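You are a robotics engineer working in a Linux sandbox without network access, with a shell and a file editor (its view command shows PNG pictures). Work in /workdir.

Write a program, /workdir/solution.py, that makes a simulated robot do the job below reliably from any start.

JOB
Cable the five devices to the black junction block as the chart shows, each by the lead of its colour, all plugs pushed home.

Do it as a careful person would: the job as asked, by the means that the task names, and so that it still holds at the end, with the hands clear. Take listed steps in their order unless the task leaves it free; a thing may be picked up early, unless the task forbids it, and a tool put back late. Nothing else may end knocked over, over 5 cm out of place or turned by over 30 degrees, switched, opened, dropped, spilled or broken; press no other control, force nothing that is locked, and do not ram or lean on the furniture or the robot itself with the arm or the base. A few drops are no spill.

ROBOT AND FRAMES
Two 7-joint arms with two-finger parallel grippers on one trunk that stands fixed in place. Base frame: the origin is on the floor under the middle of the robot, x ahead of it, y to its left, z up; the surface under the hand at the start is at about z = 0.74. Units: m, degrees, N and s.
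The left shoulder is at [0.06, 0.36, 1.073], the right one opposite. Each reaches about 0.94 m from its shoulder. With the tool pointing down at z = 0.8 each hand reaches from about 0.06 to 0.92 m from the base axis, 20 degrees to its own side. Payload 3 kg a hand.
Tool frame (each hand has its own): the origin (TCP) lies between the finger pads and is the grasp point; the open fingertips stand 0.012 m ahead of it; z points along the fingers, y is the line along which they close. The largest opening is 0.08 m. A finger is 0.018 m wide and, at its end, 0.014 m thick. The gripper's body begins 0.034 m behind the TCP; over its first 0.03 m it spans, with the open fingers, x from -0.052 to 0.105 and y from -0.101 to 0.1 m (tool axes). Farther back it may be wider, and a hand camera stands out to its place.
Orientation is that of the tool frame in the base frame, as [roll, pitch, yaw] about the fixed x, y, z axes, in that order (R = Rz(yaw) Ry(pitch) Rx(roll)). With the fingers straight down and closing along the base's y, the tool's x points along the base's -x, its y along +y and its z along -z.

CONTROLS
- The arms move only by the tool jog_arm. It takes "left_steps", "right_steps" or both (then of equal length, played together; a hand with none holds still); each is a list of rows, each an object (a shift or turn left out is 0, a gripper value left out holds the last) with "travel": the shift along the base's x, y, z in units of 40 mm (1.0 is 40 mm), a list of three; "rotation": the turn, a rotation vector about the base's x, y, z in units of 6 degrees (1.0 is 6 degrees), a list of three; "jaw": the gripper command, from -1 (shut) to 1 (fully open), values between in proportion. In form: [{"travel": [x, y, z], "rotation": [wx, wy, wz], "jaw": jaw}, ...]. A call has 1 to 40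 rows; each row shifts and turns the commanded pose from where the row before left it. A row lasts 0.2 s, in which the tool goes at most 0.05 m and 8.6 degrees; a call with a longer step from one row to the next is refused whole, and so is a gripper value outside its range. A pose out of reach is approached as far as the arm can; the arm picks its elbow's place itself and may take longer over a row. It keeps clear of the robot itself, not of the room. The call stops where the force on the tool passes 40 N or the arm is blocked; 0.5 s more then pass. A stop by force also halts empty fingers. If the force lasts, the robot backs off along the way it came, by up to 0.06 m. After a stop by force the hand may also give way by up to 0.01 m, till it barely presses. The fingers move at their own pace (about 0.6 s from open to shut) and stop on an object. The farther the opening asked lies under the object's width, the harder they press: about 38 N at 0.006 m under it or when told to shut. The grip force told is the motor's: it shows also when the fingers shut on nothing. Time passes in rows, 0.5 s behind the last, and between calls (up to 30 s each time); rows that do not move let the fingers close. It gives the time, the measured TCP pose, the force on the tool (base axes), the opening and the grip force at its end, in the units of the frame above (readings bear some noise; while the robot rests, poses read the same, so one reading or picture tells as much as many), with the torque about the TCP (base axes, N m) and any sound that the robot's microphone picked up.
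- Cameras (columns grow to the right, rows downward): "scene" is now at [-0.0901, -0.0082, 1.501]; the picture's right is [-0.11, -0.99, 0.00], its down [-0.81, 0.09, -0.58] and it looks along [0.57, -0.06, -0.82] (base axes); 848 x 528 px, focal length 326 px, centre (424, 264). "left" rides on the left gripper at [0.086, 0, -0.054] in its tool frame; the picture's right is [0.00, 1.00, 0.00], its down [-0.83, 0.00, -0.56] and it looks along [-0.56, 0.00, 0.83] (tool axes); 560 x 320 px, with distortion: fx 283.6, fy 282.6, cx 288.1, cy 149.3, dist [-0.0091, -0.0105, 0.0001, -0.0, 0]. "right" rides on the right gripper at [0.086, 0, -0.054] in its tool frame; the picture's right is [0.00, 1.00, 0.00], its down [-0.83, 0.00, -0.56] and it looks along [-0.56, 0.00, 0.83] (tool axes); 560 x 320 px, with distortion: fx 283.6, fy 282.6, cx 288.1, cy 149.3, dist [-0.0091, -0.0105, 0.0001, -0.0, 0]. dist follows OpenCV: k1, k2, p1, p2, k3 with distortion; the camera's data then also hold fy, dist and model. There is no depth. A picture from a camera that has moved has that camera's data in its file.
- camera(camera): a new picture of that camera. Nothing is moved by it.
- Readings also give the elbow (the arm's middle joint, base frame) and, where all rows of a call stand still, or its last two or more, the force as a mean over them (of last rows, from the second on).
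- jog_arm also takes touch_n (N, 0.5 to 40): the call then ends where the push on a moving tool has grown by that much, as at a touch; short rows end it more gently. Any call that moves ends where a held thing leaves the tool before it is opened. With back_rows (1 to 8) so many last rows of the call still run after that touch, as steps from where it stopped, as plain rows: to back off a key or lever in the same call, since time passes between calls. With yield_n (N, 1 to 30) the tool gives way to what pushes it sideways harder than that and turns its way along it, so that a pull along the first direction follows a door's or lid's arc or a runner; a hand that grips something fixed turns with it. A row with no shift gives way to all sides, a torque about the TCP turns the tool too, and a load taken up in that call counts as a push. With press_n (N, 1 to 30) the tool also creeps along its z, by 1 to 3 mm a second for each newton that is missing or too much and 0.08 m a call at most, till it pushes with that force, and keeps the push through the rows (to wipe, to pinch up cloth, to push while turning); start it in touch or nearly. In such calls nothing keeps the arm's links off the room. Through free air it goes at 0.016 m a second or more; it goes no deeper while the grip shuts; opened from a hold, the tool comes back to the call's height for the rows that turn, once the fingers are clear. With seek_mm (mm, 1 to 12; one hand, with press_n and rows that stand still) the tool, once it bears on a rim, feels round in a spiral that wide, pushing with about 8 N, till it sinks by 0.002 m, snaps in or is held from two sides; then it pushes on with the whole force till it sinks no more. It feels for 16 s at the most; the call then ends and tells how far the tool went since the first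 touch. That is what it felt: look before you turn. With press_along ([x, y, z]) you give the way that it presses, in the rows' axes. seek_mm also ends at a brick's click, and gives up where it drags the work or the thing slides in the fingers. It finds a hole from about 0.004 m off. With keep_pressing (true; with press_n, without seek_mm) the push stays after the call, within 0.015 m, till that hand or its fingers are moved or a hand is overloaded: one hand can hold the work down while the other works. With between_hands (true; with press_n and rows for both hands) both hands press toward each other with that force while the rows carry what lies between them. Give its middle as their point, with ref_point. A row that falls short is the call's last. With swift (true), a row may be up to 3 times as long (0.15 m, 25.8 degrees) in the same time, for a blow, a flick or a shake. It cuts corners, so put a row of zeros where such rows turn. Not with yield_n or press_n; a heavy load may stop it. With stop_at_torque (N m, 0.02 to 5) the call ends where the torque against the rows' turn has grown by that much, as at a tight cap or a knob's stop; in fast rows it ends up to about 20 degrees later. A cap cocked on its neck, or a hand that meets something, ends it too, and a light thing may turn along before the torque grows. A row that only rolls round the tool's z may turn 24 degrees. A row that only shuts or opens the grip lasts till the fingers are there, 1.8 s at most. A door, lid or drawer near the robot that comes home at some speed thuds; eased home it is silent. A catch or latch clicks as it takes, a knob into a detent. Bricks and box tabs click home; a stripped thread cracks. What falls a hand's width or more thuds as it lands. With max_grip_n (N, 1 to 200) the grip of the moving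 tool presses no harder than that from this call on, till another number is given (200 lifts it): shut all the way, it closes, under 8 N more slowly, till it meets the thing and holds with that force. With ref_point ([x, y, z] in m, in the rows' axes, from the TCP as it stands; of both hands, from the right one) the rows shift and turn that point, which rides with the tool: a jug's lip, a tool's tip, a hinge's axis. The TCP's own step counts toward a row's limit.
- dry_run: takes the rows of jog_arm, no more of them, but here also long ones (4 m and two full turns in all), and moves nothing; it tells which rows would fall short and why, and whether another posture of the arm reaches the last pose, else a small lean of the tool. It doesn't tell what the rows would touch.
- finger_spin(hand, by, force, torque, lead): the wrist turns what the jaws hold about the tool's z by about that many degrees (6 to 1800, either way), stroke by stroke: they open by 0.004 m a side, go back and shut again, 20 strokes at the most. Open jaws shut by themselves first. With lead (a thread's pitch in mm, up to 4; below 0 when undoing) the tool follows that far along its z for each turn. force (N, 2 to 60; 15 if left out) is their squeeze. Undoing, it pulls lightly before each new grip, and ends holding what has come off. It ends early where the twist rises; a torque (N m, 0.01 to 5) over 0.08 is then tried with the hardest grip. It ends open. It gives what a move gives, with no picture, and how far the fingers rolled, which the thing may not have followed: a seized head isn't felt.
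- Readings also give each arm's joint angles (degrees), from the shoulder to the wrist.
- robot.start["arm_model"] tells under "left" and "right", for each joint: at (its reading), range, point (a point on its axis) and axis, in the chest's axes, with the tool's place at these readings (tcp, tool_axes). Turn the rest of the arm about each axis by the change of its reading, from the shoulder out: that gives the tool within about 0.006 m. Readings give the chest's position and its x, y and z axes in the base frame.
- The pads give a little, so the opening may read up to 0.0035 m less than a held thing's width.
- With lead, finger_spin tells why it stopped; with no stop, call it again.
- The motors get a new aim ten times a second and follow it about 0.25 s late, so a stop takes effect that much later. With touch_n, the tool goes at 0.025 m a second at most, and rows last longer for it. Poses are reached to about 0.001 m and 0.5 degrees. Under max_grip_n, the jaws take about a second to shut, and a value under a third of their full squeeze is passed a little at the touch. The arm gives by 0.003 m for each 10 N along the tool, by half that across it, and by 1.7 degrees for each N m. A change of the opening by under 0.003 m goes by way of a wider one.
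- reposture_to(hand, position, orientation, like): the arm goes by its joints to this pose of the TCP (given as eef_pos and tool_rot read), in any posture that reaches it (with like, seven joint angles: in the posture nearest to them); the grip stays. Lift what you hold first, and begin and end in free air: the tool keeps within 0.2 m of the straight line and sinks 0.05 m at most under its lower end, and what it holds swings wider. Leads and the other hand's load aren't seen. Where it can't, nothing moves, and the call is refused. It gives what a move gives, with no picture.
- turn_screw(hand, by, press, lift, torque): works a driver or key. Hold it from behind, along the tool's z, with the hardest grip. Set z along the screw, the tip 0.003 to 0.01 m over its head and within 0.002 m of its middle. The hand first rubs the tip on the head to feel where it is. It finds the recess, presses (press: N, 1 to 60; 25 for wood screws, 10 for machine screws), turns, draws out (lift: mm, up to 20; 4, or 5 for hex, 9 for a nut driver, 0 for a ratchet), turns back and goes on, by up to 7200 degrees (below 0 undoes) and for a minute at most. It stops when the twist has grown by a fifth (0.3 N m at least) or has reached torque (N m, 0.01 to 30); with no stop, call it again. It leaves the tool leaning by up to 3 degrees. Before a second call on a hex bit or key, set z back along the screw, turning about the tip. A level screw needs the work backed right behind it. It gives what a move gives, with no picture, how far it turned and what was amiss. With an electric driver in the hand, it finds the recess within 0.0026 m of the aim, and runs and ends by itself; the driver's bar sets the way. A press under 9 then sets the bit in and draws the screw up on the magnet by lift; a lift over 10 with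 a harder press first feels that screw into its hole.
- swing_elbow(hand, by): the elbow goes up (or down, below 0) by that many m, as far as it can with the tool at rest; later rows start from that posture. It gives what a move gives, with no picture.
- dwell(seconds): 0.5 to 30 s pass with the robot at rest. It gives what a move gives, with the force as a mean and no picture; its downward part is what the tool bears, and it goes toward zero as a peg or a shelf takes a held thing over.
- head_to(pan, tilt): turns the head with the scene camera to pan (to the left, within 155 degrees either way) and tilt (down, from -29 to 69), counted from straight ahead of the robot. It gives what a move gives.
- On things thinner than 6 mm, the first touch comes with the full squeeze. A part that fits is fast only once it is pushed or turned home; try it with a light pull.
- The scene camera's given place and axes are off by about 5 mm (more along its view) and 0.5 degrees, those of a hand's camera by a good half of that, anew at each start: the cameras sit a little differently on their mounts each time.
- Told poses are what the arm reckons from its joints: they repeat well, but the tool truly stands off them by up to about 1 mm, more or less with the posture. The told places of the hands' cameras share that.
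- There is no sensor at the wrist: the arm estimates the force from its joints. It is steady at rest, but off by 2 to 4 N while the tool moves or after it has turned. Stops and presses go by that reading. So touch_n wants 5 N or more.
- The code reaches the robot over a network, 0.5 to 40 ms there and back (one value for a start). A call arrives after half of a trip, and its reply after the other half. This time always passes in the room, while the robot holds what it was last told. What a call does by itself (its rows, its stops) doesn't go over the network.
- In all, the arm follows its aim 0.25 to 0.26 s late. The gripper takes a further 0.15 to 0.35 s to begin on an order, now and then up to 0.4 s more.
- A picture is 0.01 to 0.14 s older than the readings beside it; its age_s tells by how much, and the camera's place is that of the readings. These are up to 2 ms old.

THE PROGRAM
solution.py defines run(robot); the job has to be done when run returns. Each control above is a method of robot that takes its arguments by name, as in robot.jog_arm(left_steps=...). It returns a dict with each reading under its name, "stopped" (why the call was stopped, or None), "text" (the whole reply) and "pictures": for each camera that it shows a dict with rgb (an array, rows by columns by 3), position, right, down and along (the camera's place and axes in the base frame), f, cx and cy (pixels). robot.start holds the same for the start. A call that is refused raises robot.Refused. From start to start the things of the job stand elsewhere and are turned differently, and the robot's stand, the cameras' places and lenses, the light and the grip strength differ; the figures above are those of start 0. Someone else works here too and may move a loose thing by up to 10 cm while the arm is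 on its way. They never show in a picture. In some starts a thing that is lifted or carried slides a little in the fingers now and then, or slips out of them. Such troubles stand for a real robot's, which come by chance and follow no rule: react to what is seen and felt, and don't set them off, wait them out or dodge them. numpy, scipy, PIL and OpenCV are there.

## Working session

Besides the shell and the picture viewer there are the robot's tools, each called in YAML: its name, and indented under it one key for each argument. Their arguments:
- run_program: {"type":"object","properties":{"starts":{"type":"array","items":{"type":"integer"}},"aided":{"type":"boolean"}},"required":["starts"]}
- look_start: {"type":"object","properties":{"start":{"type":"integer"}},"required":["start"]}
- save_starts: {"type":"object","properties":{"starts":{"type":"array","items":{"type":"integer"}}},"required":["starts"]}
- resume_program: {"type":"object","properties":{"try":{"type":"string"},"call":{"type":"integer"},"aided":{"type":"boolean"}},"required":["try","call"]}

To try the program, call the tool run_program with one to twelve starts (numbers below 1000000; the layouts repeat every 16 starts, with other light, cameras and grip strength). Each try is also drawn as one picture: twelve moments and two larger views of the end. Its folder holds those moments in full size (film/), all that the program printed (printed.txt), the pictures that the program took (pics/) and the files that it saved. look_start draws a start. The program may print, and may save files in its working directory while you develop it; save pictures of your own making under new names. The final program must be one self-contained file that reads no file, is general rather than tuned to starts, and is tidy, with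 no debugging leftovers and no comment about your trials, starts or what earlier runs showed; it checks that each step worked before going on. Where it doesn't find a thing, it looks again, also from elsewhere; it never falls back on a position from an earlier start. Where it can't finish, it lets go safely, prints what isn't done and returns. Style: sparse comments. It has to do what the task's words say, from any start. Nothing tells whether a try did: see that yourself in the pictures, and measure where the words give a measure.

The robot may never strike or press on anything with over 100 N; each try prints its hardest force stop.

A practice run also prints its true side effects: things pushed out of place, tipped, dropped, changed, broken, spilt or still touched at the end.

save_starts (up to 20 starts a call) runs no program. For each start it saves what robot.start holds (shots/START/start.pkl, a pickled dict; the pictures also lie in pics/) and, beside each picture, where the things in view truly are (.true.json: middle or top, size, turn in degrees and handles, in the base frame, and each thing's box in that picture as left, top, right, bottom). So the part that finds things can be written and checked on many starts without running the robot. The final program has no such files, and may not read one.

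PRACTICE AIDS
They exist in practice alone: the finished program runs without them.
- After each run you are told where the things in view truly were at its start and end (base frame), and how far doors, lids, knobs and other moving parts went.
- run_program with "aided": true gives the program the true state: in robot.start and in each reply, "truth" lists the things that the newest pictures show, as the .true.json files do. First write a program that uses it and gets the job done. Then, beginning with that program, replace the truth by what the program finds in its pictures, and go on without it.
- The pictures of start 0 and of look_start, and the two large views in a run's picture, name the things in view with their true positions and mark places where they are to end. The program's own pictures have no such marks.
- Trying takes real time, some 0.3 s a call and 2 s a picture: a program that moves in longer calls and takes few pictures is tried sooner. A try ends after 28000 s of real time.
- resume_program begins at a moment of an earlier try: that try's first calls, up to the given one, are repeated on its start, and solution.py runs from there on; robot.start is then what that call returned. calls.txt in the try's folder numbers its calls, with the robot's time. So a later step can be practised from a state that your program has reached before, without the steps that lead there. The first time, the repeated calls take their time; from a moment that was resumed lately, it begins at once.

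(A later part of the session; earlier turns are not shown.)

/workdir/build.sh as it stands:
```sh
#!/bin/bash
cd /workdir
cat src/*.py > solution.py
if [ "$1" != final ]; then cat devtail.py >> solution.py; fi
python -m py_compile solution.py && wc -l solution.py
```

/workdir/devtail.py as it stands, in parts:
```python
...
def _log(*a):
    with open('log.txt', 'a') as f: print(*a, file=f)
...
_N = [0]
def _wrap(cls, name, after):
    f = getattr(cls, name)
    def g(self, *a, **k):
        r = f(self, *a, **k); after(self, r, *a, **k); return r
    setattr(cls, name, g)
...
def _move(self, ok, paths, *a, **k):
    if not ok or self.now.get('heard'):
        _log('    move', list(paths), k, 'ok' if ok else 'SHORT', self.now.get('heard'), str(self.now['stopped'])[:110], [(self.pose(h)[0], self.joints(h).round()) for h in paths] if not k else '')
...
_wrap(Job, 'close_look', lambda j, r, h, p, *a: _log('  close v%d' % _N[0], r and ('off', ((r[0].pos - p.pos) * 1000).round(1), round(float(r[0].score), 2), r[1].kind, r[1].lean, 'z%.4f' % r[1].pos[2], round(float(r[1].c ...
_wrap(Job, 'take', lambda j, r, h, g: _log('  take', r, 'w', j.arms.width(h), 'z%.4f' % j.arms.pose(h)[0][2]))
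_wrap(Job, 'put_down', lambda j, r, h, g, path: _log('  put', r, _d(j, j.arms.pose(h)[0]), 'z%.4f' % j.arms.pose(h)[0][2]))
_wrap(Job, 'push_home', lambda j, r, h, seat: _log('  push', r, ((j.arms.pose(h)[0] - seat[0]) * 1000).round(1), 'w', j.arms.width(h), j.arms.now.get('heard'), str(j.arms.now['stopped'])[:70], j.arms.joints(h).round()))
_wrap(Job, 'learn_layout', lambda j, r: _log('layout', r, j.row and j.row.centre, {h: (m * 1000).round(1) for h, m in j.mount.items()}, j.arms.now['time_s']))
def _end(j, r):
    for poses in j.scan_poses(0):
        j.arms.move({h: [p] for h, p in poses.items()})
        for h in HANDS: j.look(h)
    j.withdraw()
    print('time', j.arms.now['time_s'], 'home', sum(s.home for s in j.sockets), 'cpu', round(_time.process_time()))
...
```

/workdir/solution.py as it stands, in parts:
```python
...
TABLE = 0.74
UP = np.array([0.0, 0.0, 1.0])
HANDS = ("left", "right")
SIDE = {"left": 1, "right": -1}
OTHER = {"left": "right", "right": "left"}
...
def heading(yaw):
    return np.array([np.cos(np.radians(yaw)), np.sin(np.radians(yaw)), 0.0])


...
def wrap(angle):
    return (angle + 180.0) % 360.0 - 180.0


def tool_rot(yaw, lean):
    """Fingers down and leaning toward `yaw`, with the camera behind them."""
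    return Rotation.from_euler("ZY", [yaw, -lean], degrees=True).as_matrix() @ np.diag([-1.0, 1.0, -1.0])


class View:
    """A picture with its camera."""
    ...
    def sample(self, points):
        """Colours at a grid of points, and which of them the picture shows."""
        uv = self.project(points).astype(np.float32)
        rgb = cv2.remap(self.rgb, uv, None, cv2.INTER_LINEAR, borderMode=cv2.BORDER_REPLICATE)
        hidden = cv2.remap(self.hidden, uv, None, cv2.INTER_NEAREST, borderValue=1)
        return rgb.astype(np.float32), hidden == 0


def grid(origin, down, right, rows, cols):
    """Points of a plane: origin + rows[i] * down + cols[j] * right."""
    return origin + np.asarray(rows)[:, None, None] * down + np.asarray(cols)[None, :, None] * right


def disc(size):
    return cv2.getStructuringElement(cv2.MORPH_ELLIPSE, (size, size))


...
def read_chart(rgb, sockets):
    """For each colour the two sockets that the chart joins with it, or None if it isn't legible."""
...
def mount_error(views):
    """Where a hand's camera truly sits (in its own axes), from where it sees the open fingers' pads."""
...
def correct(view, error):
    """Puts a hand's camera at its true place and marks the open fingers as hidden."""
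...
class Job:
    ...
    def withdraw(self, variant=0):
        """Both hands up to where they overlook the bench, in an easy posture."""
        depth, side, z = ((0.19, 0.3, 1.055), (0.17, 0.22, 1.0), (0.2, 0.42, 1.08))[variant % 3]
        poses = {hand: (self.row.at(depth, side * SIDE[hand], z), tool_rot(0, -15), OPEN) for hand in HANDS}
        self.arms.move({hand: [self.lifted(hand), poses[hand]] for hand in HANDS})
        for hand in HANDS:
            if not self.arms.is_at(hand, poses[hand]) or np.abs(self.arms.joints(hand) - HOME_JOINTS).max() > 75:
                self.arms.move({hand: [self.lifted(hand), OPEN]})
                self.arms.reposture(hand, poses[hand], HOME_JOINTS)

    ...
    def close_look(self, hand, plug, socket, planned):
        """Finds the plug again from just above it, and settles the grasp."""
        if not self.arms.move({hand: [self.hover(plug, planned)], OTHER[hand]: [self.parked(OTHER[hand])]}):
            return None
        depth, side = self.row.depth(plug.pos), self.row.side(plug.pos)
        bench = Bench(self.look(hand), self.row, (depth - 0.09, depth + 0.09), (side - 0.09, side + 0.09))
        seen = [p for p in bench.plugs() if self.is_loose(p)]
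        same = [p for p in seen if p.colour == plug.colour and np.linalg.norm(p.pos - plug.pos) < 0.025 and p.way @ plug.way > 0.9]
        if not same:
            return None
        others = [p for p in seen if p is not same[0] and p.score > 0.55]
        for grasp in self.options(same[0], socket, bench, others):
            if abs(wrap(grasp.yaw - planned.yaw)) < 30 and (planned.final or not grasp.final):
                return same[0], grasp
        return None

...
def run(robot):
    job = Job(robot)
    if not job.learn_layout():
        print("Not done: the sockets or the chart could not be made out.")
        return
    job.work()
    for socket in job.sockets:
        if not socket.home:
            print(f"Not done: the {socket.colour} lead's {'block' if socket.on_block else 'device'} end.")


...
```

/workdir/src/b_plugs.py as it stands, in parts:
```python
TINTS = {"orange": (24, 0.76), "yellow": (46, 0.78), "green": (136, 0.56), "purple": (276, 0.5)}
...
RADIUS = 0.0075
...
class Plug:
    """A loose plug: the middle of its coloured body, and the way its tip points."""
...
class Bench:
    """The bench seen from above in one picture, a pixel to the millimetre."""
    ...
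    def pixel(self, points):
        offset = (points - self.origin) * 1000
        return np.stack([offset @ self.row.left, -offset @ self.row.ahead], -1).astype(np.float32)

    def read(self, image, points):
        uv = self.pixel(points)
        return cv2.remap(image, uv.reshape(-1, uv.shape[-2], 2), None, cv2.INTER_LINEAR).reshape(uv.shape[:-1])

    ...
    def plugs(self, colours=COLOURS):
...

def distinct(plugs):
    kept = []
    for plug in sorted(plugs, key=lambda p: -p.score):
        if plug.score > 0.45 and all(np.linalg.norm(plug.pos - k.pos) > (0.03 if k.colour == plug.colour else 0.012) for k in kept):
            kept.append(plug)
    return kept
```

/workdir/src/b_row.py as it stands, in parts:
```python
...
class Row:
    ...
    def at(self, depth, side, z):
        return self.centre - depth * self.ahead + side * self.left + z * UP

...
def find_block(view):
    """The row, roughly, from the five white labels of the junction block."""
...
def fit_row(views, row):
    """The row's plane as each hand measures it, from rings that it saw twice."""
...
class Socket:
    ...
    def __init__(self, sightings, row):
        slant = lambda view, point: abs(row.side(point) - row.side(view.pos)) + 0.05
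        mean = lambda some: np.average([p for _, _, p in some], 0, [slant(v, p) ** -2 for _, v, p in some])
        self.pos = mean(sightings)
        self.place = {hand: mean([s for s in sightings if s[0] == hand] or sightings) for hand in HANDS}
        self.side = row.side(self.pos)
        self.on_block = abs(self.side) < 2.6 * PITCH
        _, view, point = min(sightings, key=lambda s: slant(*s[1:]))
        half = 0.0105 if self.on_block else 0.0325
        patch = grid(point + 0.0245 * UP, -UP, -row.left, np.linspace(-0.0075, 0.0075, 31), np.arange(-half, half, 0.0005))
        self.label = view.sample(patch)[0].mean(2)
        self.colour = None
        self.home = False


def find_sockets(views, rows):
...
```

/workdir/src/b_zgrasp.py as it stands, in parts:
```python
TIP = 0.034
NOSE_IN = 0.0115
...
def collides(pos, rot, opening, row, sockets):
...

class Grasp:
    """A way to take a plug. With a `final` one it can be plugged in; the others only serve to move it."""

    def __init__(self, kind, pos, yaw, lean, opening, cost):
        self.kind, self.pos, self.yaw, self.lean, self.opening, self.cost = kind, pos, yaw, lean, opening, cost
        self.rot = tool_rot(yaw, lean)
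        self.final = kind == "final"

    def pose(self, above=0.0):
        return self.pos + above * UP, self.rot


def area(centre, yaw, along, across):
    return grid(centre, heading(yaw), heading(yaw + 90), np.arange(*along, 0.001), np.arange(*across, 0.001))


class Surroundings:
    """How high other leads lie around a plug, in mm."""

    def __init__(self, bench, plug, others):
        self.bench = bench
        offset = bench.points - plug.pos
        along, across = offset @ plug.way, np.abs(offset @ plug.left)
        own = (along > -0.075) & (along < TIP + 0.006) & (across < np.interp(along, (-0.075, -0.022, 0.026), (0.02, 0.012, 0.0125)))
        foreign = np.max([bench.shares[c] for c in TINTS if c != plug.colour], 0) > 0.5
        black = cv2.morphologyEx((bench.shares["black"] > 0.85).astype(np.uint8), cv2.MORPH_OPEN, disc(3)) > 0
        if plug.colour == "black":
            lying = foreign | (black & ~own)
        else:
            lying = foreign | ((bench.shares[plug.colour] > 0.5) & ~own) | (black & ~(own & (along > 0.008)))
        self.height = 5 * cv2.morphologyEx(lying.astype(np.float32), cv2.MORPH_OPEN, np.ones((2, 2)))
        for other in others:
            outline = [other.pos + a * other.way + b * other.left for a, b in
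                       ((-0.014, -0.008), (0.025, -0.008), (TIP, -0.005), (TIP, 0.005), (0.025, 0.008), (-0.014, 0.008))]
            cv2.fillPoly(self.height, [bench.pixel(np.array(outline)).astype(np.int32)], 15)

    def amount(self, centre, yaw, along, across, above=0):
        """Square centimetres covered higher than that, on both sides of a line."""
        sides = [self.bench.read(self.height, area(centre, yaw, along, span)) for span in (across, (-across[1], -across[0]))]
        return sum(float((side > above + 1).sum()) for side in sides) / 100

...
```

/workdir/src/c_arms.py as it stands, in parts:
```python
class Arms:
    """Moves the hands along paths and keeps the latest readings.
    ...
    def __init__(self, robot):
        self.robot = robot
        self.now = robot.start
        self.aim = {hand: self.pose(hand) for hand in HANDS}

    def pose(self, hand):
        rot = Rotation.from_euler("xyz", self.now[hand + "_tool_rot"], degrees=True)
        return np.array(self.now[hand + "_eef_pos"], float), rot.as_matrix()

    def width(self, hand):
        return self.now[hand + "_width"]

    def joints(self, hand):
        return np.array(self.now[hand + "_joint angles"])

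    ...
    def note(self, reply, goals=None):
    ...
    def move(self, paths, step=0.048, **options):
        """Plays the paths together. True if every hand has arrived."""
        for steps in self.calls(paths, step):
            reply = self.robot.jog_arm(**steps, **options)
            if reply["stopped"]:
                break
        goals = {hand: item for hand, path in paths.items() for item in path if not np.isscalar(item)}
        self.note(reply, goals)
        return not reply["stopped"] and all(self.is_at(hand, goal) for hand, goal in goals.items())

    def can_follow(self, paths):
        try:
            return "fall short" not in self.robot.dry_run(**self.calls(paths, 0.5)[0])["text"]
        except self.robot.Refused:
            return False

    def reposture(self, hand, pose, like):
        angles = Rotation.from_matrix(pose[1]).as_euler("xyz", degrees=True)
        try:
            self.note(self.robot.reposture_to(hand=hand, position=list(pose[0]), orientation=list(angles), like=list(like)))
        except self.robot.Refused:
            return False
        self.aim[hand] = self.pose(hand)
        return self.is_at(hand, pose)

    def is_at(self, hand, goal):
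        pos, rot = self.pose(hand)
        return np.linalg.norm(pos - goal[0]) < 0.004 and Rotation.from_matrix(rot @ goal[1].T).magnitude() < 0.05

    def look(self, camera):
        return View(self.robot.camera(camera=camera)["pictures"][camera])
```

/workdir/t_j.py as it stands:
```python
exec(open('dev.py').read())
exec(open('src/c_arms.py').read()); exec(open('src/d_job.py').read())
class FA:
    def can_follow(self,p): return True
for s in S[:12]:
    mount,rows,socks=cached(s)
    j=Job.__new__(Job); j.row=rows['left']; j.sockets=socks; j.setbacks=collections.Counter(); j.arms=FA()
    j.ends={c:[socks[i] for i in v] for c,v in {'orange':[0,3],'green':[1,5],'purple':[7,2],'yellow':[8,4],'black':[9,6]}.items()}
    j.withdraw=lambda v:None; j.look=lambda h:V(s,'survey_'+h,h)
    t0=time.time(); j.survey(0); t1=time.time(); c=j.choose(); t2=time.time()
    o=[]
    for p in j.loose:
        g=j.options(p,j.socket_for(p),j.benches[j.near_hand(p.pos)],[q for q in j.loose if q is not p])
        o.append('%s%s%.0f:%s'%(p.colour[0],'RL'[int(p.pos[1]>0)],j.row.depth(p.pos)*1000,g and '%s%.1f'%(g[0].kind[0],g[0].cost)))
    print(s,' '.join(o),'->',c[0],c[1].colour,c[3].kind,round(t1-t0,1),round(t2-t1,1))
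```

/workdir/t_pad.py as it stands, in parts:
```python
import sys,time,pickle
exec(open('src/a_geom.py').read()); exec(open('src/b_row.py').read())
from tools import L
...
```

View /workdir/tmp/a.png

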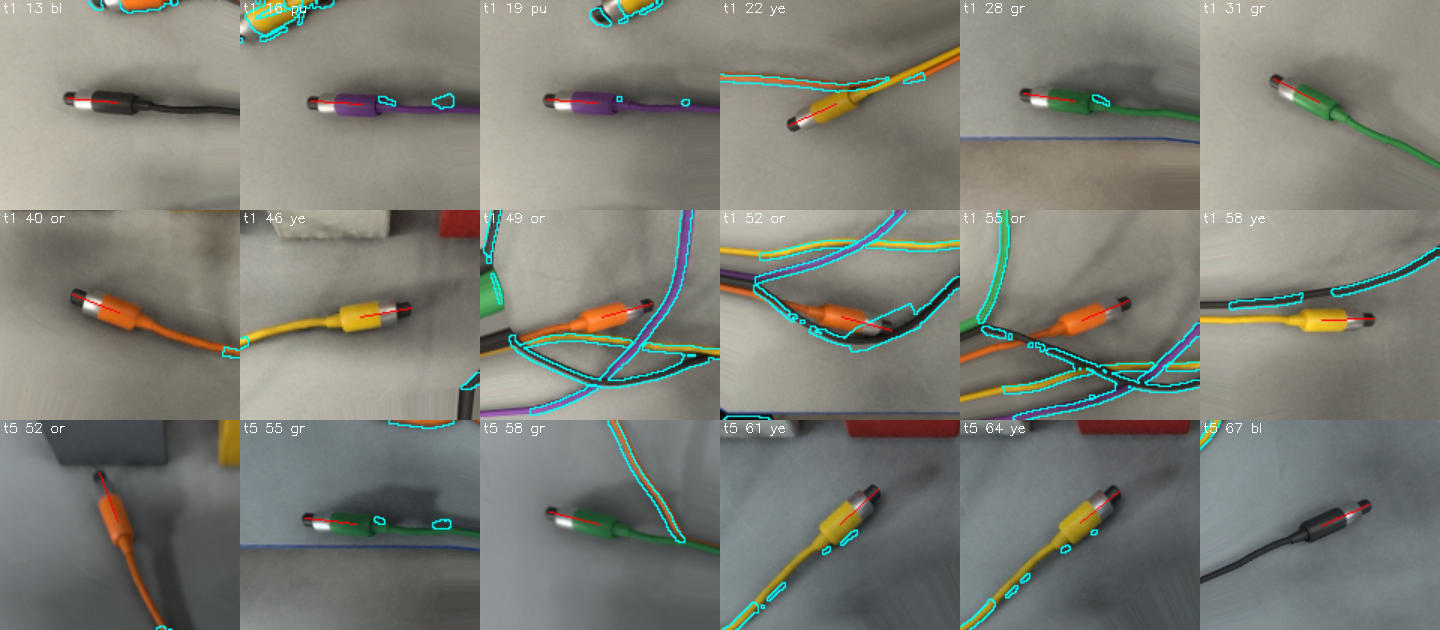

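```bash
cd /workdir && python - <<'EOF'
def sub(p,*pairs):
    s=open(p).read()
    for a,b in pairs:
        assert a in s,(p,a)
        s=s.replace(a,b)
    open(p,'w').write(s)
sub('src/c_arms.py',
('''        self.aim = {hand: self.pose(hand) for hand in HANDS}

''','''        self.aim = {hand: self.pose(hand) for hand in HANDS}
        self.sounds = collections.Counter()

    def call(self, name, **arguments):
        reply = getattr(self.robot, name)(**arguments)
        self.sounds.update(sound for sound in ("snap", "pop") if sound in str(reply.get("heard")))
        return reply

'''),
("self.robot.jog_arm(**steps, **options)",'self.call("jog_arm", **steps, **options)'),
("self.robot.dry_run(**",'self.call("dry_run", **'),
("self.robot.reposture_to(hand",'self.call("reposture_to", hand'),
("self.robot.camera(camera",'self.call("camera", camera'),
('''    def is_at(self, hand, goal):
        pos, rot = self.pose(hand)
        return np.linalg.norm(pos - goal[0]) < 0.004 and Rotation.from_matrix(rot @ goal[1].T).magnitude() < 0.05
''','''    def is_at(self, hand, goal, within=0.004):
        pos, rot = self.pose(hand)
        return np.linalg.norm(pos - goal[0]) < within and Rotation.from_matrix(rot @ goal[1].T).magnitude() < 12 * within
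'''))
sub('src/b_row.py',
('''        self.colour = None
        self.home = False
''','''        self.face = grid(point, UP, row.left, *[np.arange(-0.011, 0.011, 0.0005)] * 2)
        self.empty, self.seen_from = view.sample(self.face)[0].mean(2), view.pos
        self.colour = None
        self.home = self.doubtful = False

    def looks_empty(self, views):
        view = min(views, key=lambda v: np.linalg.norm(v.pos - self.seen_from))
        now = view.sample(self.face)[0].mean(2)
        return cv2.matchTemplate(now, self.empty[3:-3, 3:-3], cv2.TM_CCOEFF_NORMED).max() > 0.85
'''))
sub('src/b_plugs.py',
('''

def distinct(''','''
    def cable(self, colour):
        """Points along a lead's cable, as plugs that point along it."""
        mask = (self.shares[colour] > 0.6).astype(np.uint8)
        thick = cv2.distanceTransform(mask, cv2.DIST_L2, 3)
        down, right = np.gradient(cv2.GaussianBlur(mask.astype(np.float32), (0, 0), 1.5))
        normal = np.arctan2(*(cv2.GaussianBlur(part, (0, 0), 5) for part in (2 * down * right, right ** 2 - down ** 2))) / 2
        kept = []
        for i, j in np.argwhere((thick > 1.5) & (thick < 4.5) & (thick == cv2.dilate(thick, disc(7)))):
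            sight = self.points[i, j] - self.view.pos
            pos = self.view.pos + sight * (TABLE + 0.0025 - self.view.pos[2]) / sight[2]
            if all(np.linalg.norm(pos - k.pos) > 0.015 for k in kept):
                kept.append(Plug(colour, pos, wrap(self.row.yaw + np.degrees(normal[i, j]))))
        return kept


def distinct('''))
s=open('src/b_zgrasp.py').read()
s=s[:s.index('class Grasp:')]+'''class Grasp:
    """A way to take a lead. With a final one its plug can be pushed in; the other kinds only serve to move it."""

    WIDTHS = {"final": (0.0122, 0.0156), "side": (0.011, 0.018), "ends": (0.024, 0.058), "cable": (0.0015, 0.008)}

    def __init__(self, kind, pos, yaw, lean, opening, cost):
        self.kind, self.pos, self.yaw, self.lean, self.opening, self.cost = kind, pos, wrap(yaw), lean, opening, cost
        self.rot = tool_rot(yaw, lean)
        self.final = kind == "final"

    def pose(self, above=0.0):
        return self.pos + above * UP, self.rot

    def holds(self, width):
        return self.WIDTHS[self.kind][0] < width < self.WIDTHS[self.kind][1]


def tip_drop(lean):
    """How far the fingers' lowest corner lies under the TCP."""
    return 0.012 * np.cos(np.radians(lean)) + 0.009 * np.sin(np.radians(lean))


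class Surroundings:
    """How high other leads lie around a plug, in mm."""

    def __init__(self, bench, plug, others):
        self.bench = bench
        offset = bench.points - plug.pos
        along, across = offset @ plug.way, np.abs(offset @ plug.left)
        own = (along > -0.075) & (along < TIP + 0.006) & (across < np.interp(along, (-0.075, -0.022), (0.02, 0.012)))
        tinted = {colour: bench.shares[colour] > 0.5 for colour in TINTS}
        lying = np.any([mask & ~(own & (colour == plug.colour)) for colour, mask in tinted.items()], 0)
        # Dark patches count as the black lead only if they reach beyond the shadows under the others.
        dark = cv2.morphologyEx((bench.shares["black"] > 0.7).astype(np.uint8), cv2.MORPH_OPEN, disc(3)) > 0
        dark &= ~(own & ((along > 0.008) | (plug.colour == "black")))
        shaded = own | (cv2.dilate(np.any(list(tinted.values()), 0).astype(np.uint8), disc(11)) > 0)
        count, labels = cv2.connectedComponents(dark.astype(np.uint8))
        lying |= dark & (np.bincount(labels[~shaded & (bench.shares["black"] > 0.9)], minlength=count) > 20)[labels]
        self.height = 5 * cv2.morphologyEx(lying.astype(np.float32), cv2.MORPH_OPEN, np.ones((2, 2)))
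        for other in others:
            outline = [other.pos + a * other.way + b * other.left for a, b in
                       ((-0.014, -0.008), (0.025, -0.008), (TIP, -0.005), (TIP, 0.005), (0.025, 0.008), (-0.014, 0.008))]
            cv2.fillPoly(self.height, [bench.pixel(np.array(outline)).astype(np.int32)], 15)

    def amounts(self, centre, yaw, along, across, above=0):
        """Square centimetres covered higher than that, to the left and to the right of a line."""
        strips = [grid(centre, heading(yaw), heading(yaw + turn), np.arange(*along, 0.001), np.arange(*across, 0.001)) for turn in (90, -90)]
        return np.array([(self.bench.read(self.height, strip) > above + 1).sum() / 100 for strip in strips])


def side_grasps(plug, around):
    """Fingers beside the plug. If they come down askew, the plug turns as they shut."""
    crossed = around.amounts(plug.pos, plug.yaw, (-0.016, 0.026), (0, 0.014)).min() > 0.15
    for kind, turn, lean, shifts, base in (("final", 0, 20, (-0.003, -0.007), 2.0 * crossed), ("side", 0, 4, (0, -0.006, 0.007, 0.014), 1.0),
                                           ("side", 0, 24, (0,), 1.2), ("side", 180, 4, (0, 0.007), 1.3)):
        for shift, skew in itertools.product(shifts, (0, 12, 24) if kind == "final" else (0, 20, 38)):
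            yaw = wrap(plug.yaw + turn)
            yaw -= np.clip(yaw, -skew, skew)
            opening = 0.027 + 0.0004 * skew
            centre = plug.pos * [1, 1, 0] + TABLE * UP + shift * plug.way
            under = lambda start, end, above=0: around.amounts(centre, yaw, (-0.012, 0.012), (start, end), above).sum()
            cost = base + skew / 40 + 20 * abs(shift - shifts[0]) + 3 * under(0, opening / 2 + 0.016, 10) + 2 * under(0, 0.006)
            over_cable = under(0.006, opening / 2 + 0.015) > 0.15
            gap = 0.0048 if over_cable else 0.0012
            yield Grasp(kind, centre + (gap + tip_drop(lean)) * UP, yaw, lean, opening, cost + 0.3 * over_cable)


PINCH_EDGE = 0.0112


def end_grasps(plug, around):
    """Fingertips on the plug's nose and on its back, above the cable: this fits in close to the devices."""
    for turn, skew, (lean, short) in itertools.product((90, -90), (0, 10, 20), ((12, 0), (20, 0), (26, 0.002), (30, 0.004))):
        yaw = wrap(plug.yaw + turn)
        yaw -= np.clip(yaw, -skew, skew)
        centre = plug.pos * [1, 1, 0] + TABLE * UP + 0.009 * plug.way
        cost = 1.6 + lean / 100 + skew / 20 + abs(yaw) / 300 + 1.5 * around.amounts(centre, yaw, (-0.01, 0.012), (0.016, 0.048), 10).sum()
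        rise = PINCH_EDGE + 0.012 / np.cos(np.radians(lean)) - short * np.tan(np.radians(lean))
        yield Grasp("ends", centre - short * heading(yaw) + rise * UP, yaw, lean, 0.066, cost)


def cable_grasps(spot, around):
    clutter = around.amounts(spot.pos, spot.yaw, (-0.015, 0.015), (0, 0.03)).sum()
    for turn, skew, lean in itertools.product((0, 180), (0, 25, 45), (4, 22)):
        yaw = wrap(spot.yaw + turn)
        yaw -= np.clip(yaw, -skew, skew)
        pos = spot.pos * [1, 1, 0] + (TABLE + 0.0003 + tip_drop(lean)) * UP
        yield Grasp("cable", pos, yaw, lean, 0.024 + 0.0004 * skew, clutter + skew / 50 + lean / 100 + abs(yaw) / 300)
'''
open('src/b_zgrasp.py','w').write(s)
EOF
cat > src/d_job.py <<'EOF'


EASY_JOINTS = (0.0, 0.0, 0.0, 125.0, 0.0, 60.0, 0.0)
OPEN = 0.08


class Job:
    def __init__(self, robot):
        self.arms = Arms(robot)
        self.mount = {hand: np.zeros(3) for hand in HANDS}
        self.row, self.sockets, self.ends = None, [], {}
        self.benches, self.loose = {}, []
        self.scan_shift = 0.0
        self.setbacks = collections.Counter()

    def look(self, hand):
        return correct(self.arms.look(hand), self.mount[hand])

    def clear(self, pos, rot, opening):
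        return not collides(pos, rot, opening, self.row, self.sockets)

    def near_hand(self, pos):
        return "left" if self.row.side(pos) > 0 else "right"

    def mate(self, socket):
        return next(s for s in self.ends[socket.colour] if s is not socket)

    @staticmethod
    def parked(hand):
        return np.array([0.42, 0.6 * SIDE[hand], 1.08]), tool_rot(0, 0), OPEN

    def raised(self, hand, height=0.1):
        pos, rot = self.arms.aim[hand]
        back = np.clip(0.06 - self.row.depth(pos), 0, 0.2 * height)
        return pos + max(TABLE + height - pos[2], 0) * UP - back * self.row.ahead, rot

    def withdraw(self, variant=0):
        """Both hands up to where they overlook the bench, in an easy posture."""
        depth, side, z = ((0.19, 0.3, 1.055), (0.16, 0.2, 1.02), (0.21, 0.42, 1.08))[variant % 3]
        poses = {hand: (self.row.at(depth, side * SIDE[hand], z), tool_rot(0, -15), OPEN) for hand in HANDS}
        self.arms.move({hand: [self.raised(hand), poses[hand]] for hand in HANDS})
        for hand in HANDS:
            if not self.arms.is_at(hand, poses[hand], 0.02) or np.abs(self.arms.joints(hand) - EASY_JOINTS).max() > 90:
                if self.arms.pose(hand)[0][2] < 1.0:
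                    self.arms.move({hand: [self.raised(hand, 0.28)]})
                self.arms.reposture(hand, poses[hand], EASY_JOINTS)
        if min(map(self.arms.width, HANDS)) < OPEN - 0.003:
            self.arms.move({hand: [OPEN] for hand in HANDS})

    def scan_row(self):
        views = {hand: [] for hand in HANDS}
        for sides in ((0.32, 0.0), (0.16, -0.16), (0.0, -0.32)):
            self.arms.move({hand: [(self.rough_row.at(0.065, side + self.scan_shift, TABLE + 0.13), tool_rot(self.rough_row.yaw, 13), OPEN)]
                            for hand, side in zip(HANDS, sides)})
            for hand in HANDS:
                views[hand].append(self.arms.look(hand))
        return views

    def measure_sockets(self):
        views = self.scan_row()
        for hand in HANDS:
            self.mount[hand] = mount_error(views[hand] + [View(self.arms.robot.start["pictures"][hand])])
            for view in views[hand]:
                correct(view, self.mount[hand])
        rows = fit_row(views, self.row)
        sockets = find_sockets(views, rows) if rows else []
        if sorted(s.on_block for s in sockets) != [False] * 5 + [True] * 5:
            return False
        self.row, self.sockets = rows["left"], sockets
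        return True

    def learn_chart(self, scene):
        height, width = scene.rgb.shape[:2]
        upper = scene.rgb[:height // 2 + 20, width // 5:-width // 5]
        self.ends = read_chart(cv2.resize(upper, None, fx=1.5, fy=1.5, interpolation=cv2.INTER_CUBIC), self.sockets)
        for hand, depth, side in (("left", 0.13, 0.03), ("right", 0.13, -0.1), ("left", 0.08, 0.15)):
            if not self.ends:
                self.withdraw()
                self.arms.move({hand: [(self.row.at(depth, side, 1.17), tool_rot(0, 32))], OTHER[hand]: [self.parked(OTHER[hand])]})
                self.ends = read_chart(cv2.rotate(self.look(hand).rgb, cv2.ROTATE_180), self.sockets)
        for colour, pair in (self.ends or {}).items():
            for socket in pair:
                socket.colour = colour
        return bool(self.ends)

    def learn_layout(self):
        for pan, tilt, self.scan_shift in ((0, 48, 0.0), (10, 44, 0.025), (-10, 52, -0.025)):
            self.arms.move({hand: [self.parked(hand)] for hand in HANDS})
            self.arms.note(self.arms.call("head_to", pan=pan, tilt=tilt))
            scene = self.arms.look("scene")
            self.row = self.rough_row = find_block(scene)
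            if self.row:
                if self.measure_sockets() and self.learn_chart(scene):
                    return True
                self.withdraw()
        return False

    def is_loose(self, plug):
        return not any(s.home and s.colour == plug.colour and self.row.depth(plug.pos) < 0.025
                       and abs(self.row.side(plug.pos) - s.side) < 0.04 and abs(plug.way @ self.row.left) < 0.6 for s in self.sockets)

    def survey(self, variant):
        """Finds the loose plugs. Returns the colours of which it sees more than there should be."""
        self.withdraw(variant)
        self.benches = {hand: Bench(self.look(hand), self.row, (0, 0.31), sorted((-0.07 * SIDE[hand], 0.66 * SIDE[hand]))) for hand in HANDS}
        found = [p for p in distinct([p for bench in self.benches.values() for p in bench.plugs()]) if self.is_loose(p)]
        self.loose, surplus = [], []
        for colour, pair in self.ends.items():
            same = [p for p in found if p.colour == colour and p.score > 0.55]
            wanted = sum(not s.home for s in pair)
            self.loose += same[:wanted]
            if any(p.score > 0.68 for p in same[wanted:]):
                surplus.append(colour)
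        return surplus

    def socket_for(self, plug):
        free = sorted((s for s in self.ends[plug.colour] if not s.home), key=lambda s: s.side)
        mates = [p for p in self.loose if p.colour == plug.colour and p is not plug]
        leftward = plug.pos - mates[0].pos if mates else plug.way
        return free[-1] if leftward @ self.row.left > 0 else free[0]

    def order_cost(self, plug, socket):
        """Block ends and near leads first, and no loop over a plug that still lies loose."""
        mate = self.mate(socket)
        low, high = sorted((socket.side, mate.side if mate.home else socket.side))
        cost = 0.2 + max(abs(low), abs(high)) if mate.home else 6 * self.row.depth(plug.pos) + (0.5 if socket.on_block else 3.0)
        for other in self.loose:
            if other.colour != plug.colour and low - 0.06 < self.row.side(other.pos) < high + 0.06:
                cost += np.interp(self.row.depth(other.pos), (0.12, 0.2, 0.26) if mate.home else (0.08, 0.13, 0.17), (3, 2, 0))
        return cost

    def options(self, plug, socket, bench, others):
        around = Surroundings(bench, plug, [p for p in others if p is not plug])
        options = [g for g in (*side_grasps(plug, around), *end_grasps(plug, around)) if self.clear(*g.pose(), g.opening)]
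        for grasp in options:
            grasp.cost += 0.8 * self.setbacks[socket, grasp.kind]
        return sorted(options, key=lambda g: g.cost)

    def hover(self, plug, grasp):
        poses = [(plug.pos + 0.112 * UP - back * heading(grasp.yaw), tool_rot(grasp.yaw, lean), OPEN)
                 for back, lean in ((0.0, 4), (0.03, 8), (0.05, 14), (0.07, 20))]
        return next((pose for pose in poses if self.clear(*pose)), poses[-1])

    def seat(self, hand, socket, reach, rise, lean):
        """The hand's pose when a plug is home whose tip lies `reach` ahead of the TCP and `rise` under it."""
        return socket.place[hand] - (reach - NOSE_IN) * self.row.ahead + rise * UP, tool_rot(self.row.yaw, lean)

    def carry_path(self, hand, plug, grasp, socket):
        offset = grasp.pos - plug.pos
        pos, rot = self.seat(hand, socket, TIP - offset @ plug.way, offset[2], grasp.lean)
        path = [grasp.pose(0.045)]
        if abs(grasp.yaw) > 120:
            path.append((path[0][0], tool_rot(np.sign(grasp.yaw) * 90, grasp.lean)))
        return path + [(pos - back * self.row.ahead + up * UP, rot) for back, up in ((0.075, 0.032), (0.035, 0.008), (0.019, 0), (0, 0))]

    def free_spot(self, plug, socket):
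        """A place nearby where the plug would lie clear of the other leads, and that few of them bar."""
        bench = self.benches[self.near_hand(plug.pos)]
        around = Surroundings(bench, plug, [p for p in self.loose if np.linalg.norm(p.pos - plug.pos) > 0.012])
        taken = (around.height > 0) & (cv2.dilate(bench.shares[plug.colour], disc(5)) < 0.3)
        room = cv2.distanceTransform((~taken & bench.seen).astype(np.uint8), cv2.DIST_L2, 3) / 1000
        spots = bench.points[::6, ::6]
        shift, depth, side = spots - plug.pos, self.row.depth(spots), self.row.side(spots)
        barred = cv2.blur(taken.astype(np.float32), (7, 7))
        crossed = np.mean([bench.read(barred, plug.pos + part * shift) for part in np.linspace(0.1, 1, 20)], 0)
        base = (4 + 40 * crossed) * np.linalg.norm(shift, axis=2) + 4 * np.maximum(-shift @ plug.way, 0)
        base += 100 * np.maximum(0.13 - depth, 0) + 10 * np.maximum(depth - 0.2, 0) + 20 * np.maximum(0.37 - spots[..., 0], 0)
        base += 50 * np.maximum(np.abs(side) - 0.52, 0)
        if self.mate(socket).home:
            base += 100 * np.maximum(np.hypot(depth - 0.03, side - self.mate(socket).side) - 0.45, 0)
        best = np.inf, None
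        for turn in (0, -20, 20, -40, 40):
            way = heading(plug.yaw + turn)
            lack = np.max([need - bench.read(room, spots + along * way) for along, need in ((-0.03, 0.012), (-0.003, 0.034), (0.025, 0.016))], 0)
            cost = base + 40 * np.maximum(lack, 0) + 100 * np.maximum(lack - 0.015, 0) + abs(turn) / 100 + 3 * max(-way @ self.row.ahead, 0)
            if cost.min() < best[0]:
                best = cost.min(), Plug(plug.colour, spots[np.unravel_index(cost.argmin(), cost.shape)], plug.yaw + turn)
        return best[1]

    def shift_path(self, plug, grasp, spot):
        turn = Rotation.from_euler("z", spot.yaw - plug.yaw, degrees=True).as_matrix()
        pos, rot = spot.pos + turn @ (grasp.pos - plug.pos), turn @ grasp.rot
        if not self.clear(pos, rot, grasp.opening):
            rot = grasp.rot
        away = 0.012 * self.row.ahead * (self.row.depth(plug.pos) < 0.06)
        return [(grasp.pos + 0.022 * UP - away, grasp.rot), (pos + 0.022 * UP, rot), (pos + 0.01 * UP, rot), (pos, rot)]

    def onward_path(self, hand, plug, grasp, socket):
        return self.carry_path(hand, plug, grasp, socket) if grasp.final else self.shift_path(plug, grasp, self.free_spot(plug, socket))

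    def reaches(self, hand, path):
        return self.arms.can_follow({hand: path, OTHER[hand]: [self.parked(OTHER[hand])]})

    def choose(self):
        """The next plug to take, with its socket, its grasp and a hand that reaches."""
        choices = []
        for plug in self.loose:
            socket = self.socket_for(plug)
            best = {}
            for grasp in self.options(plug, socket, self.benches[self.near_hand(plug.pos)], self.loose):
                best.setdefault((grasp.kind, round(wrap(grasp.yaw - plug.yaw) / 100)), grasp)
            for grasp, hand in itertools.product((g for g in best.values() if g.cost < 4), HANDS):
                across = max(-SIDE[hand] * ((plug.pos + socket.pos)[1] / 2 if grasp.final else plug.pos[1]), 0)
                cost = self.order_cost(plug, socket) + 0.3 * grasp.cost + 0.4 * max(grasp.cost - 2.2, 0) + 2 * across
                if across < 0.45:
                    choices.append((cost, hand, plug, socket, grasp))
        for _, hand, plug, socket, grasp in sorted(choices, key=lambda c: c[0])[:24]:
            if self.reaches(hand, [self.hover(plug, grasp), grasp.pose()] + self.onward_path(hand, plug, grasp, socket)):
                return hand, plug, socket, grasp
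        return None

    def close_look(self, hand, plug, socket, planned):
        """Finds the plug again from just above it, and settles the grasp."""
        self.arms.move({hand: [self.hover(plug, planned)], OTHER[hand]: [self.parked(OTHER[hand])]})
        if not self.arms.is_at(hand, self.hover(plug, planned), 0.02):
            return None
        depth, side = self.row.depth(plug.pos), self.row.side(plug.pos)
        bench = Bench(self.look(hand), self.row, (depth - 0.08, depth + 0.08), (side - 0.08, side + 0.08))
        seen = [p for p in bench.plugs() if self.is_loose(p)]
        same = [p for p in seen if p.colour == plug.colour and np.linalg.norm(p.pos - plug.pos) < 0.025 and p.way @ plug.way > 0.9]
        if not same:
            return None
        options = self.options(same[0], socket, bench, [p for p in seen if p.score > 0.6])
        for grasp in [g for g in options if abs(wrap(g.yaw - planned.yaw)) < 45][:4]:
            if grasp.kind == planned.kind or self.reaches(hand, [grasp.pose()] + self.onward_path(hand, same[0], grasp, socket)):
                return same[0], grasp
        return None

    def take(self, hand, grasp):
        """Comes down, shuts the fingers and checks the width. Lets go again if it is wrong."""
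        move = self.arms.move
        for _ in range(2):
            if move({hand: [(*grasp.pose(0.06), grasp.opening), grasp.pose(0.02)] if self.arms.width(hand) > grasp.opening + 0.004 else [grasp.pose(0.02)]}):
                break
        else:
            return False
        self.lower(hand, grasp.pose())
        if not self.arms.is_at(hand, grasp.pose(), 0.0065):
            return False
        grasp.pos = self.arms.pose(hand)[0]
        if any(move({hand: [0.0]}, max_grip_n=12 if grasp.kind == "ends" else 200) for _ in range(3)) and grasp.holds(self.arms.width(hand)):
            return True
        move({hand: [grasp.opening]})
        return False

    def lower(self, hand, pose):
        for touch in (6, 9):
            self.arms.move({hand: [pose]}, step=0.008, touch_n=touch)
            if self.arms.is_at(hand, pose, 0.003):
                break

    def put_down(self, hand, grasp, path):
        """True if the lead was still held when it came down."""
        holding = lambda: self.arms.width(hand) > 0.7 * Grasp.WIDTHS[grasp.kind][0]
        if not self.arms.move({hand: path[:-1]}, step=0.03) and holding() and "left the tool" in str(self.arms.now["stopped"]):
            self.arms.move({hand: [0.0] + path[-3:-1]}, step=0.03)
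        held = holding()
        if held:
            pos, rot = self.arms.aim[hand]
            self.lower(hand, (np.append(pos[:2], path[-1][0][2]), rot))
        self.arms.move({hand: [grasp.opening]})
        return held

    def push_home(self, hand, seat):
        """Pushes the held plug in, feeling for the hole if need be. True once its catch has snapped."""
        pos, rot = seat
        ahead, sounds = self.row.ahead, self.arms.sounds
        snaps = sounds["snap"]
        home = lambda: sounds["snap"] > snaps and (pos - self.arms.pose(hand)[0]) @ ahead < 0.007
        self.arms.move({hand: [(pos + 0.008 * ahead, rot)]}, step=0.003, touch_n=20)
        for spiral in (6, 10):
            if home() or self.arms.width(hand) < 0.009:
                break
            pops = sounds["pop"]
            self.arms.move({hand: [(pos - 0.015 * ahead, rot)]}, step=0.01)
            snaps, sounds["pop"] = sounds["snap"], pops
            self.arms.note(self.arms.call("jog_arm", **{hand + "_steps": [{}] * 5}, press_n=18, seek_mm=spiral, press_along=list(ahead)))
        return home()

    def finish(self, hand, plug, grasp, socket, seat):
        """Pushes the plug home and lets go; if that fails, lays it down for another grasp."""
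        socket.home = seat is not None and self.push_home(hand, seat)
        socket.doubtful = False
        if socket.home:
            self.arms.move({hand: [0.03]})
        elif self.arms.width(hand) > 0.009:
            pos, rot = self.arms.aim[hand]
            depth = self.row.depth(pos)
            out = [(pos - max(back - depth, 0) * self.row.ahead + up * UP, rot) for back, up in ((0.05, 0), (0.11, max(TABLE + 0.08 - pos[2], 0)))]
            self.put_down(hand, grasp, out + self.shift_path(plug, grasp, self.free_spot(plug, socket))[1:])
        return socket.home

    def attempt(self, hand, plug, socket, grasp):
        closer = self.close_look(hand, plug, socket, grasp)
        if closer is None:
            self.setbacks[socket, grasp.kind] += 0.5
            return
        plug, grasp = closer
        if not self.take(hand, grasp):
            self.setbacks[socket, grasp.kind] += 1
            return
        path = self.onward_path(hand, plug, grasp, socket)
        if grasp.final:
            carried = self.arms.move({hand: path[:-1]}) and grasp.holds(self.arms.width(hand))
            self.setbacks[socket, "final"] += 0.4 * (not self.finish(hand, plug, grasp, socket, path[-1] if carried else None))
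        else:
            self.setbacks[socket, grasp.kind] += 0.3 if self.put_down(hand, grasp, path) else 0.7

    def tug(self, socket):
        """Draws a lead out by its cable when its plug can't be seen or taken."""
        mate = self.mate(socket)
        plug = next((p for p in self.loose if p.colour == socket.colour and self.socket_for(p) is socket), None)
        spots = [spot for hand, bench in self.benches.items() for spot in bench.cable(socket.colour) if self.near_hand(spot.pos) == hand]
        spots = [s for s in spots if not (mate.home and np.linalg.norm(s.pos - mate.pos) < 0.16)]
        if not spots:
            return
        outward = lambda spot: np.linalg.norm(spot.pos - mate.pos) if mate.home else np.sign(socket.side - mate.side) * self.row.side(spot.pos)
        end = (plug or max(spots, key=outward)).pos
        choices = []
        for spot in sorted(spots, key=lambda s: np.linalg.norm(s.pos - end))[:14]:
            around = Surroundings(self.benches[self.near_hand(spot.pos)], spot, self.loose)
            inward = spot.way * np.sign(spot.way @ (spot.pos - end) + 1e-6)
            shift = 0.04 * inward - np.clip(0.17 - self.row.depth(end), -0.11, 0.11) * self.row.ahead
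            shift -= np.clip(self.row.depth(spot.pos + shift) - 0.27, 0, None) * -self.row.ahead
            tried = self.setbacks[socket, tuple(np.round(spot.pos / 0.03))]
            for grasp, hand in itertools.product(cable_grasps(spot, around), HANDS):
                across = max(-SIDE[hand] * spot.pos[1], 0)
                if self.clear(*grasp.pose(), grasp.opening) and across < 0.4:
                    choices.append((grasp.cost + 8 * np.linalg.norm(spot.pos - end) + 3 * across + tried, hand, spot, grasp, shift))
        for _, hand, spot, grasp, shift in sorted(choices, key=lambda c: c[0])[:16]:
            path = [grasp.pose(0.015)] + [(grasp.pos + shift + up * UP, grasp.rot) for up in (0.015, 0.008, 0.002)]
            if self.clear(*path[-1], grasp.opening) and self.reaches(hand, [grasp.pose(0.1), grasp.pose()] + path):
                self.setbacks[socket, tuple(np.round(spot.pos / 0.03))] += 1
                self.arms.move({hand: [grasp.pose(0.1)], OTHER[hand]: [self.parked(OTHER[hand])]})
                if self.take(hand, grasp) and self.put_down(hand, grasp, path):
                    for kind in Grasp.WIDTHS:
                        self.setbacks[socket, kind] /= 2
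                return

    def retest(self, socket):
        """Takes a plug that may have come loose and pushes it in anew; marks its socket as open if it is gone."""
        hand = self.near_hand(socket.pos)
        pos, rot = self.seat(hand, socket, TIP + 0.004, 0.006, 20)
        grasp = Grasp("final", pos, self.row.yaw, 20, 0.03, 0)
        self.arms.move({hand: [self.raised(hand), (pos + 0.09 * UP - 0.04 * self.row.ahead, rot)], OTHER[hand]: [self.raised(OTHER[hand]), self.parked(OTHER[hand])]})
        if self.take(hand, grasp):
            lying = Plug(socket.colour, self.row.at(0.13, socket.side, TABLE + RADIUS), self.row.yaw)
            grasp.pos = lying.pos + 0.008 * UP - 0.004 * self.row.ahead
            self.finish(hand, lying, grasp, socket, (pos, rot))
        else:
            self.setbacks[socket, "retest"] += 1
            gone = self.arms.is_at(hand, (pos, rot), 0.0065) and self.last_width < 0.009
            socket.home, socket.doubtful = not gone, not gone and self.setbacks[socket, "retest"] < 3

    def check_row(self):
        """Casts doubt on every socket that looks empty from close by."""
        views = [correct(view, self.mount[hand]) for hand, own in self.scan_row().items() for view in own]
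        for socket in self.sockets:
            socket.doubtful |= socket.home and socket.looks_empty(views)

    def work(self):
        sounds = self.arms.sounds
        stuck = 0
        for _ in range(60):
            surplus = self.survey(stuck)
            if sounds.pop("pop", 0):
                for socket in self.sockets:
                    socket.doubtful = socket.home
            waiting = [s for s in self.sockets if not s.home]
            if not waiting and not any(s.doubtful for s in self.sockets):
                self.check_row()
                if not any(s.doubtful for s in self.sockets):
                    break
            doubtful = [s for s in self.sockets if s.doubtful and (s.colour in surplus or not waiting)]
            for socket in doubtful:
                self.retest(socket)
                self.withdraw()
            choice = None if doubtful else self.choose()
            stuck = 0 if choice or doubtful else stuck + 1
            if choice:
                self.attempt(*choice)
            elif stuck > 8:
                break
            elif stuck > 1 or (stuck and self.loose):
                self.tug(waiting[stuck % len(waiting)])
        self.withdraw()


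def run(robot):
    job = Job(robot)
    if not job.learn_layout():
        print("Not done: the sockets or the chart could not be made out.")
        return
    job.work()
    for socket in job.sockets:
        if not socket.home or socket.doubtful:
            print(f"Not done: the {socket.colour} lead's {'block' if socket.on_block else 'device'} end.")
EOF
python - <<'EOF'
p='/workdir/src/d_job.py'
s=open(p).read()
s=s.replace('''        if any(move({hand: [0.0]}, max_grip_n=12 if grasp.kind == "ends" else 200) for _ in range(3)) and grasp.holds(self.arms.width(hand)):
            return True
        move({hand: [grasp.opening]})
        return False
''','''        any(move({hand: [0.0]}, max_grip_n=12 if grasp.kind == "ends" else 200) for _ in range(3))
        grasp.width = self.arms.width(hand)
        if not grasp.holds(grasp.width):
            move({hand: [grasp.opening]})
        return grasp.holds(grasp.width)
''').replace("gone = self.arms.is_at(hand, (pos, rot), 0.0065) and self.last_width < 0.009","gone = grasp.width is not None and grasp.width < 0.009")
open(p,'w').write(s)
p='/workdir/src/b_zgrasp.py'
s=open(p).read()
s=s.replace('''        self.final = kind == "final"
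''','''        self.final = kind == "final"
        self.width = None
''')
open(p,'w').write(s)
p='/workdir/devtail.py'
s=open(p).read()
s=s[:s.index('def _end')]+'''_wrap(Job, 'tug', lambda j, r, s: _log('  tugged', s.colour, '%.3f' % s.side))
_wrap(Job, 'retest', lambda j, r, s: _log('  retested', s.colour, '%.3f' % s.side, s.home, s.doubtful))
_wrap(Job, 'check_row', lambda j, r: _log('  check_row v%d' % _N[0], [s.colour for s in j.sockets if s.doubtful]))
_wrap(Job, 'work', lambda j, r: print('time', j.arms.now['time_s'], 'home', sum(s.home for s in j.sockets), 'cpu', round(_time.process_time())))
_wrap(Arms, 'call', lambda s, r, name, **k: r.get('heard') not in (None, 'snap', []) and _log('    HEARD', r.get('heard'), name))
'''
s=s.replace("'w', j.arms.width(h), 'z%.4f' % j.arms.pose(h)[0][2]))\n_wrap(Job, 'put_down'","'w', g.width, 'z%.4f' % j.arms.pose(h)[0][2]))\n_wrap(Job, 'put_down'")
s=s.replace("if not ok or self.now.get('heard'):","if not ok and not (k.get('touch_n') == 20 or (len(paths) == 2 and not self.now['stopped'])):")
open(p,'w').write(s)
EOF
cat > exp1.py <<'EOF'


def run(robot):
    global PINCH_EDGE
    j = Job(robot); j.learn_layout(); j.survey(0)
    hand = 'right'
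    plug = min((p for p in j.loose if p.colour == 'purple'), key=lambda p: p.pos[1]); socket = j.socket_for(plug)
    def find():
        d, u = j.row.depth(plug.pos), j.row.side(plug.pos)
        j.arms.move({hand: [j.raised(hand), (plug.pos + 0.112 * UP, tool_rot(plug.yaw + 90, 4), OPEN)], 'left': [j.parked('left')]})
        b = Bench(j.look(hand), j.row, (d - 0.09, d + 0.09), (u - 0.09, u + 0.09))
        return b, b.plugs(['purple'])[0]
    for edge, roll, lean, force in ((0.0112, 0, 20, 12), (0.0095, 0, 20, 12), (0.008, 0, 20, 12), (0.0092, 5, 20, 12), (0.0078, 5, 20, 12), (0.0095, 0, 20, 30), (0.0095, 0, 30, 12), (0.0085, 5, 30, 12)):
        PINCH_EDGE = edge
        b, plug = find()
        g = min((g for g in end_grasps(plug, Surroundings(b, plug, [])) if g.lean == lean), key=lambda g: g.cost)
        g.rot = Rotation.from_rotvec(np.cross(UP, plug.way) * roll, degrees=True).as_matrix() @ g.rot
        j.arms.move({hand: [(*g.pose(0.06), g.opening), g.pose(0.015)]}); j.lower(hand, g.pose())
        dz = j.arms.pose(hand)[0][2] - g.pos[2]
        n = [j.arms.move({hand: [0.0]}, max_grip_n=force)]
        if not n[0]: n.append(j.arms.move({hand: [0.0]}, max_grip_n=force))
        w = j.arms.width(hand)
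        ok = j.arms.move({hand: [g.pose(0.03), (g.pos + 0.03 * UP - 0.07 * j.row.ahead, g.rot), g.pose(0.03), g.pose(0.003)]}, step=0.04)
        _log('PINCH', edge, roll, lean, force, 'dz %.4f' % dz, n, w, ok, j.arms.width(hand), str(j.arms.now['stopped'])[:18])
        j.arms.move({hand: [g.opening]})
    j.survey(0)
    plug = min((p for p in j.loose if p.colour == 'yellow'), key=lambda p: p.pos[1])
    j.tug(j.socket_for(plug)); j.survey(0)
    c = j.choose()
    j.attempt(*c); j.survey(0)
    if not c[2].home:
        c = j.choose(); j.attempt(*c); j.survey(0)
    j.check_row(); j.withdraw()
    if c[2].home:
        j.retest(c[2]); j.withdraw()
    _log('end', j.arms.now['time_s'], j.arms.sounds)
EOF
rm tmp/setup*.pkl; sed -i "s/j.withdraw=lambda v:None;/j.withdraw=lambda v:None; j.mount=mount; [setattr(k,'colour',c) for c,v in j.ends.items() for k in v];/" t_j.py; python t_j.py | cut -c1-200; ./build.sh; cat exp1.py >> solution.py
```

```text
1 oL95:e1.7 oR17:e1.9 gL258:f0.0 gR272:f0.0 pR192:f0.0 pL171:f0.3 yL110:f0.6 yR39:e1.8 bR210:f0.3 bL166:f0.0 -> right orange ends 1.4 0.2
2 oL89:e1.7 oR46:e1.7 gL243:f0.0 gR229:f0.0 pL176:f0.0 pR165:f0.0 yR99:f0.6 yL61:e1.7 bL114:f0.0 bR111:f0.3 -> left black final 1.3 0.2
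3 oL58:e1.8 oR56:e1.9 gL241:f0.3 gR195:f0.0 pL40:e1.8 pR141:f0.0 yL102:f0.9 yR28:e2.4 bL232:f0.0 bR126:f0.3 -> left purple ends 1.4 0.2
4 oL85:e1.7 oR48:e1.7 gL269:f0.0 gR261:f0.0 pL62:e1.8 pR168:f0.0 yL116:f0.0 yR76:e1.7 bL177:f0.0 bR205:f0.0 -> left yellow final 1.3 0.2
5 oR148:f0.0 oL39:e1.8 gR272:f0.0 gL275:f0.0 pR174:f0.0 pL194:f0.0 yR45:e1.7 yL147:f0.0 bR209:f0.3 bL231:f0.0 -> left yellow final 1.2 0.2
6 oL52:e1.7 oR26:e1.8 gR124:f0.0 gL250:f0.0 pR61:e1.7 pL22:e2.4 yR79:e1.7 yL91:e1.7 bL218:f0.0 bR230:f0.0 -> right orange ends 1.6 0.2
8 oL105:f0.0 oR82:e1.7 gR242:f0.0 gL278:f0.0 pR186:f0.0 pL239:f0.0 yL39:e1.8 yR26:e1.8 bL159:f0.0 bR38:e1.8 -> left yellow ends 1.1 0.2
9 oL88:e1.8 oR32:e1.8 gR210:f0.0 gL278:f0.0 pL131:f0.0 pR161:f0.0 yR80:e1.7 yL35:e1.8 bL254:f0.0 bR236:f0.3 -> left yellow ends 1.2 0.2
10 oR54:e1.7 oL47:e1.7 gL253:f0.0 gR249:f0.0 pL160:f0.3 pR201:f0.0 yL29:e1.8 yR75:e1.7 bL130:f0.0 bR153:f0.0 -> left yellow ends 1.3 0.2
12 oL151:f0.0 oR15:e2.9 gR238:f0.0 gL250:f0.0 pR126:f0.0 pL227:f0.3 yL90:e1.7 yR39:e1.8 bL213:f0.0 bR161:f0.3 -> left yellow ends 1.1 0.2
13 oR125:f0.0 oL152:f0.0 gR243:f0.0 gL249:f0.0 pL105:f0.3 pR38:e1.8 yR83:e1.7 yL57:e1.7 bL200:f0.0 bR131:f0.0 -> right orange final 1.0 0.2
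14 oR86:e1.7 oL57:e1.7 gR273:f0.0 gL263:f0.0 pL86:e1.7 pR27:e1.8 yR135:f0.0 yL153:f0.3 bL150:f0.0 bR224:f0.0 -> left black final 1.1 0.2
1065 solution.py
```

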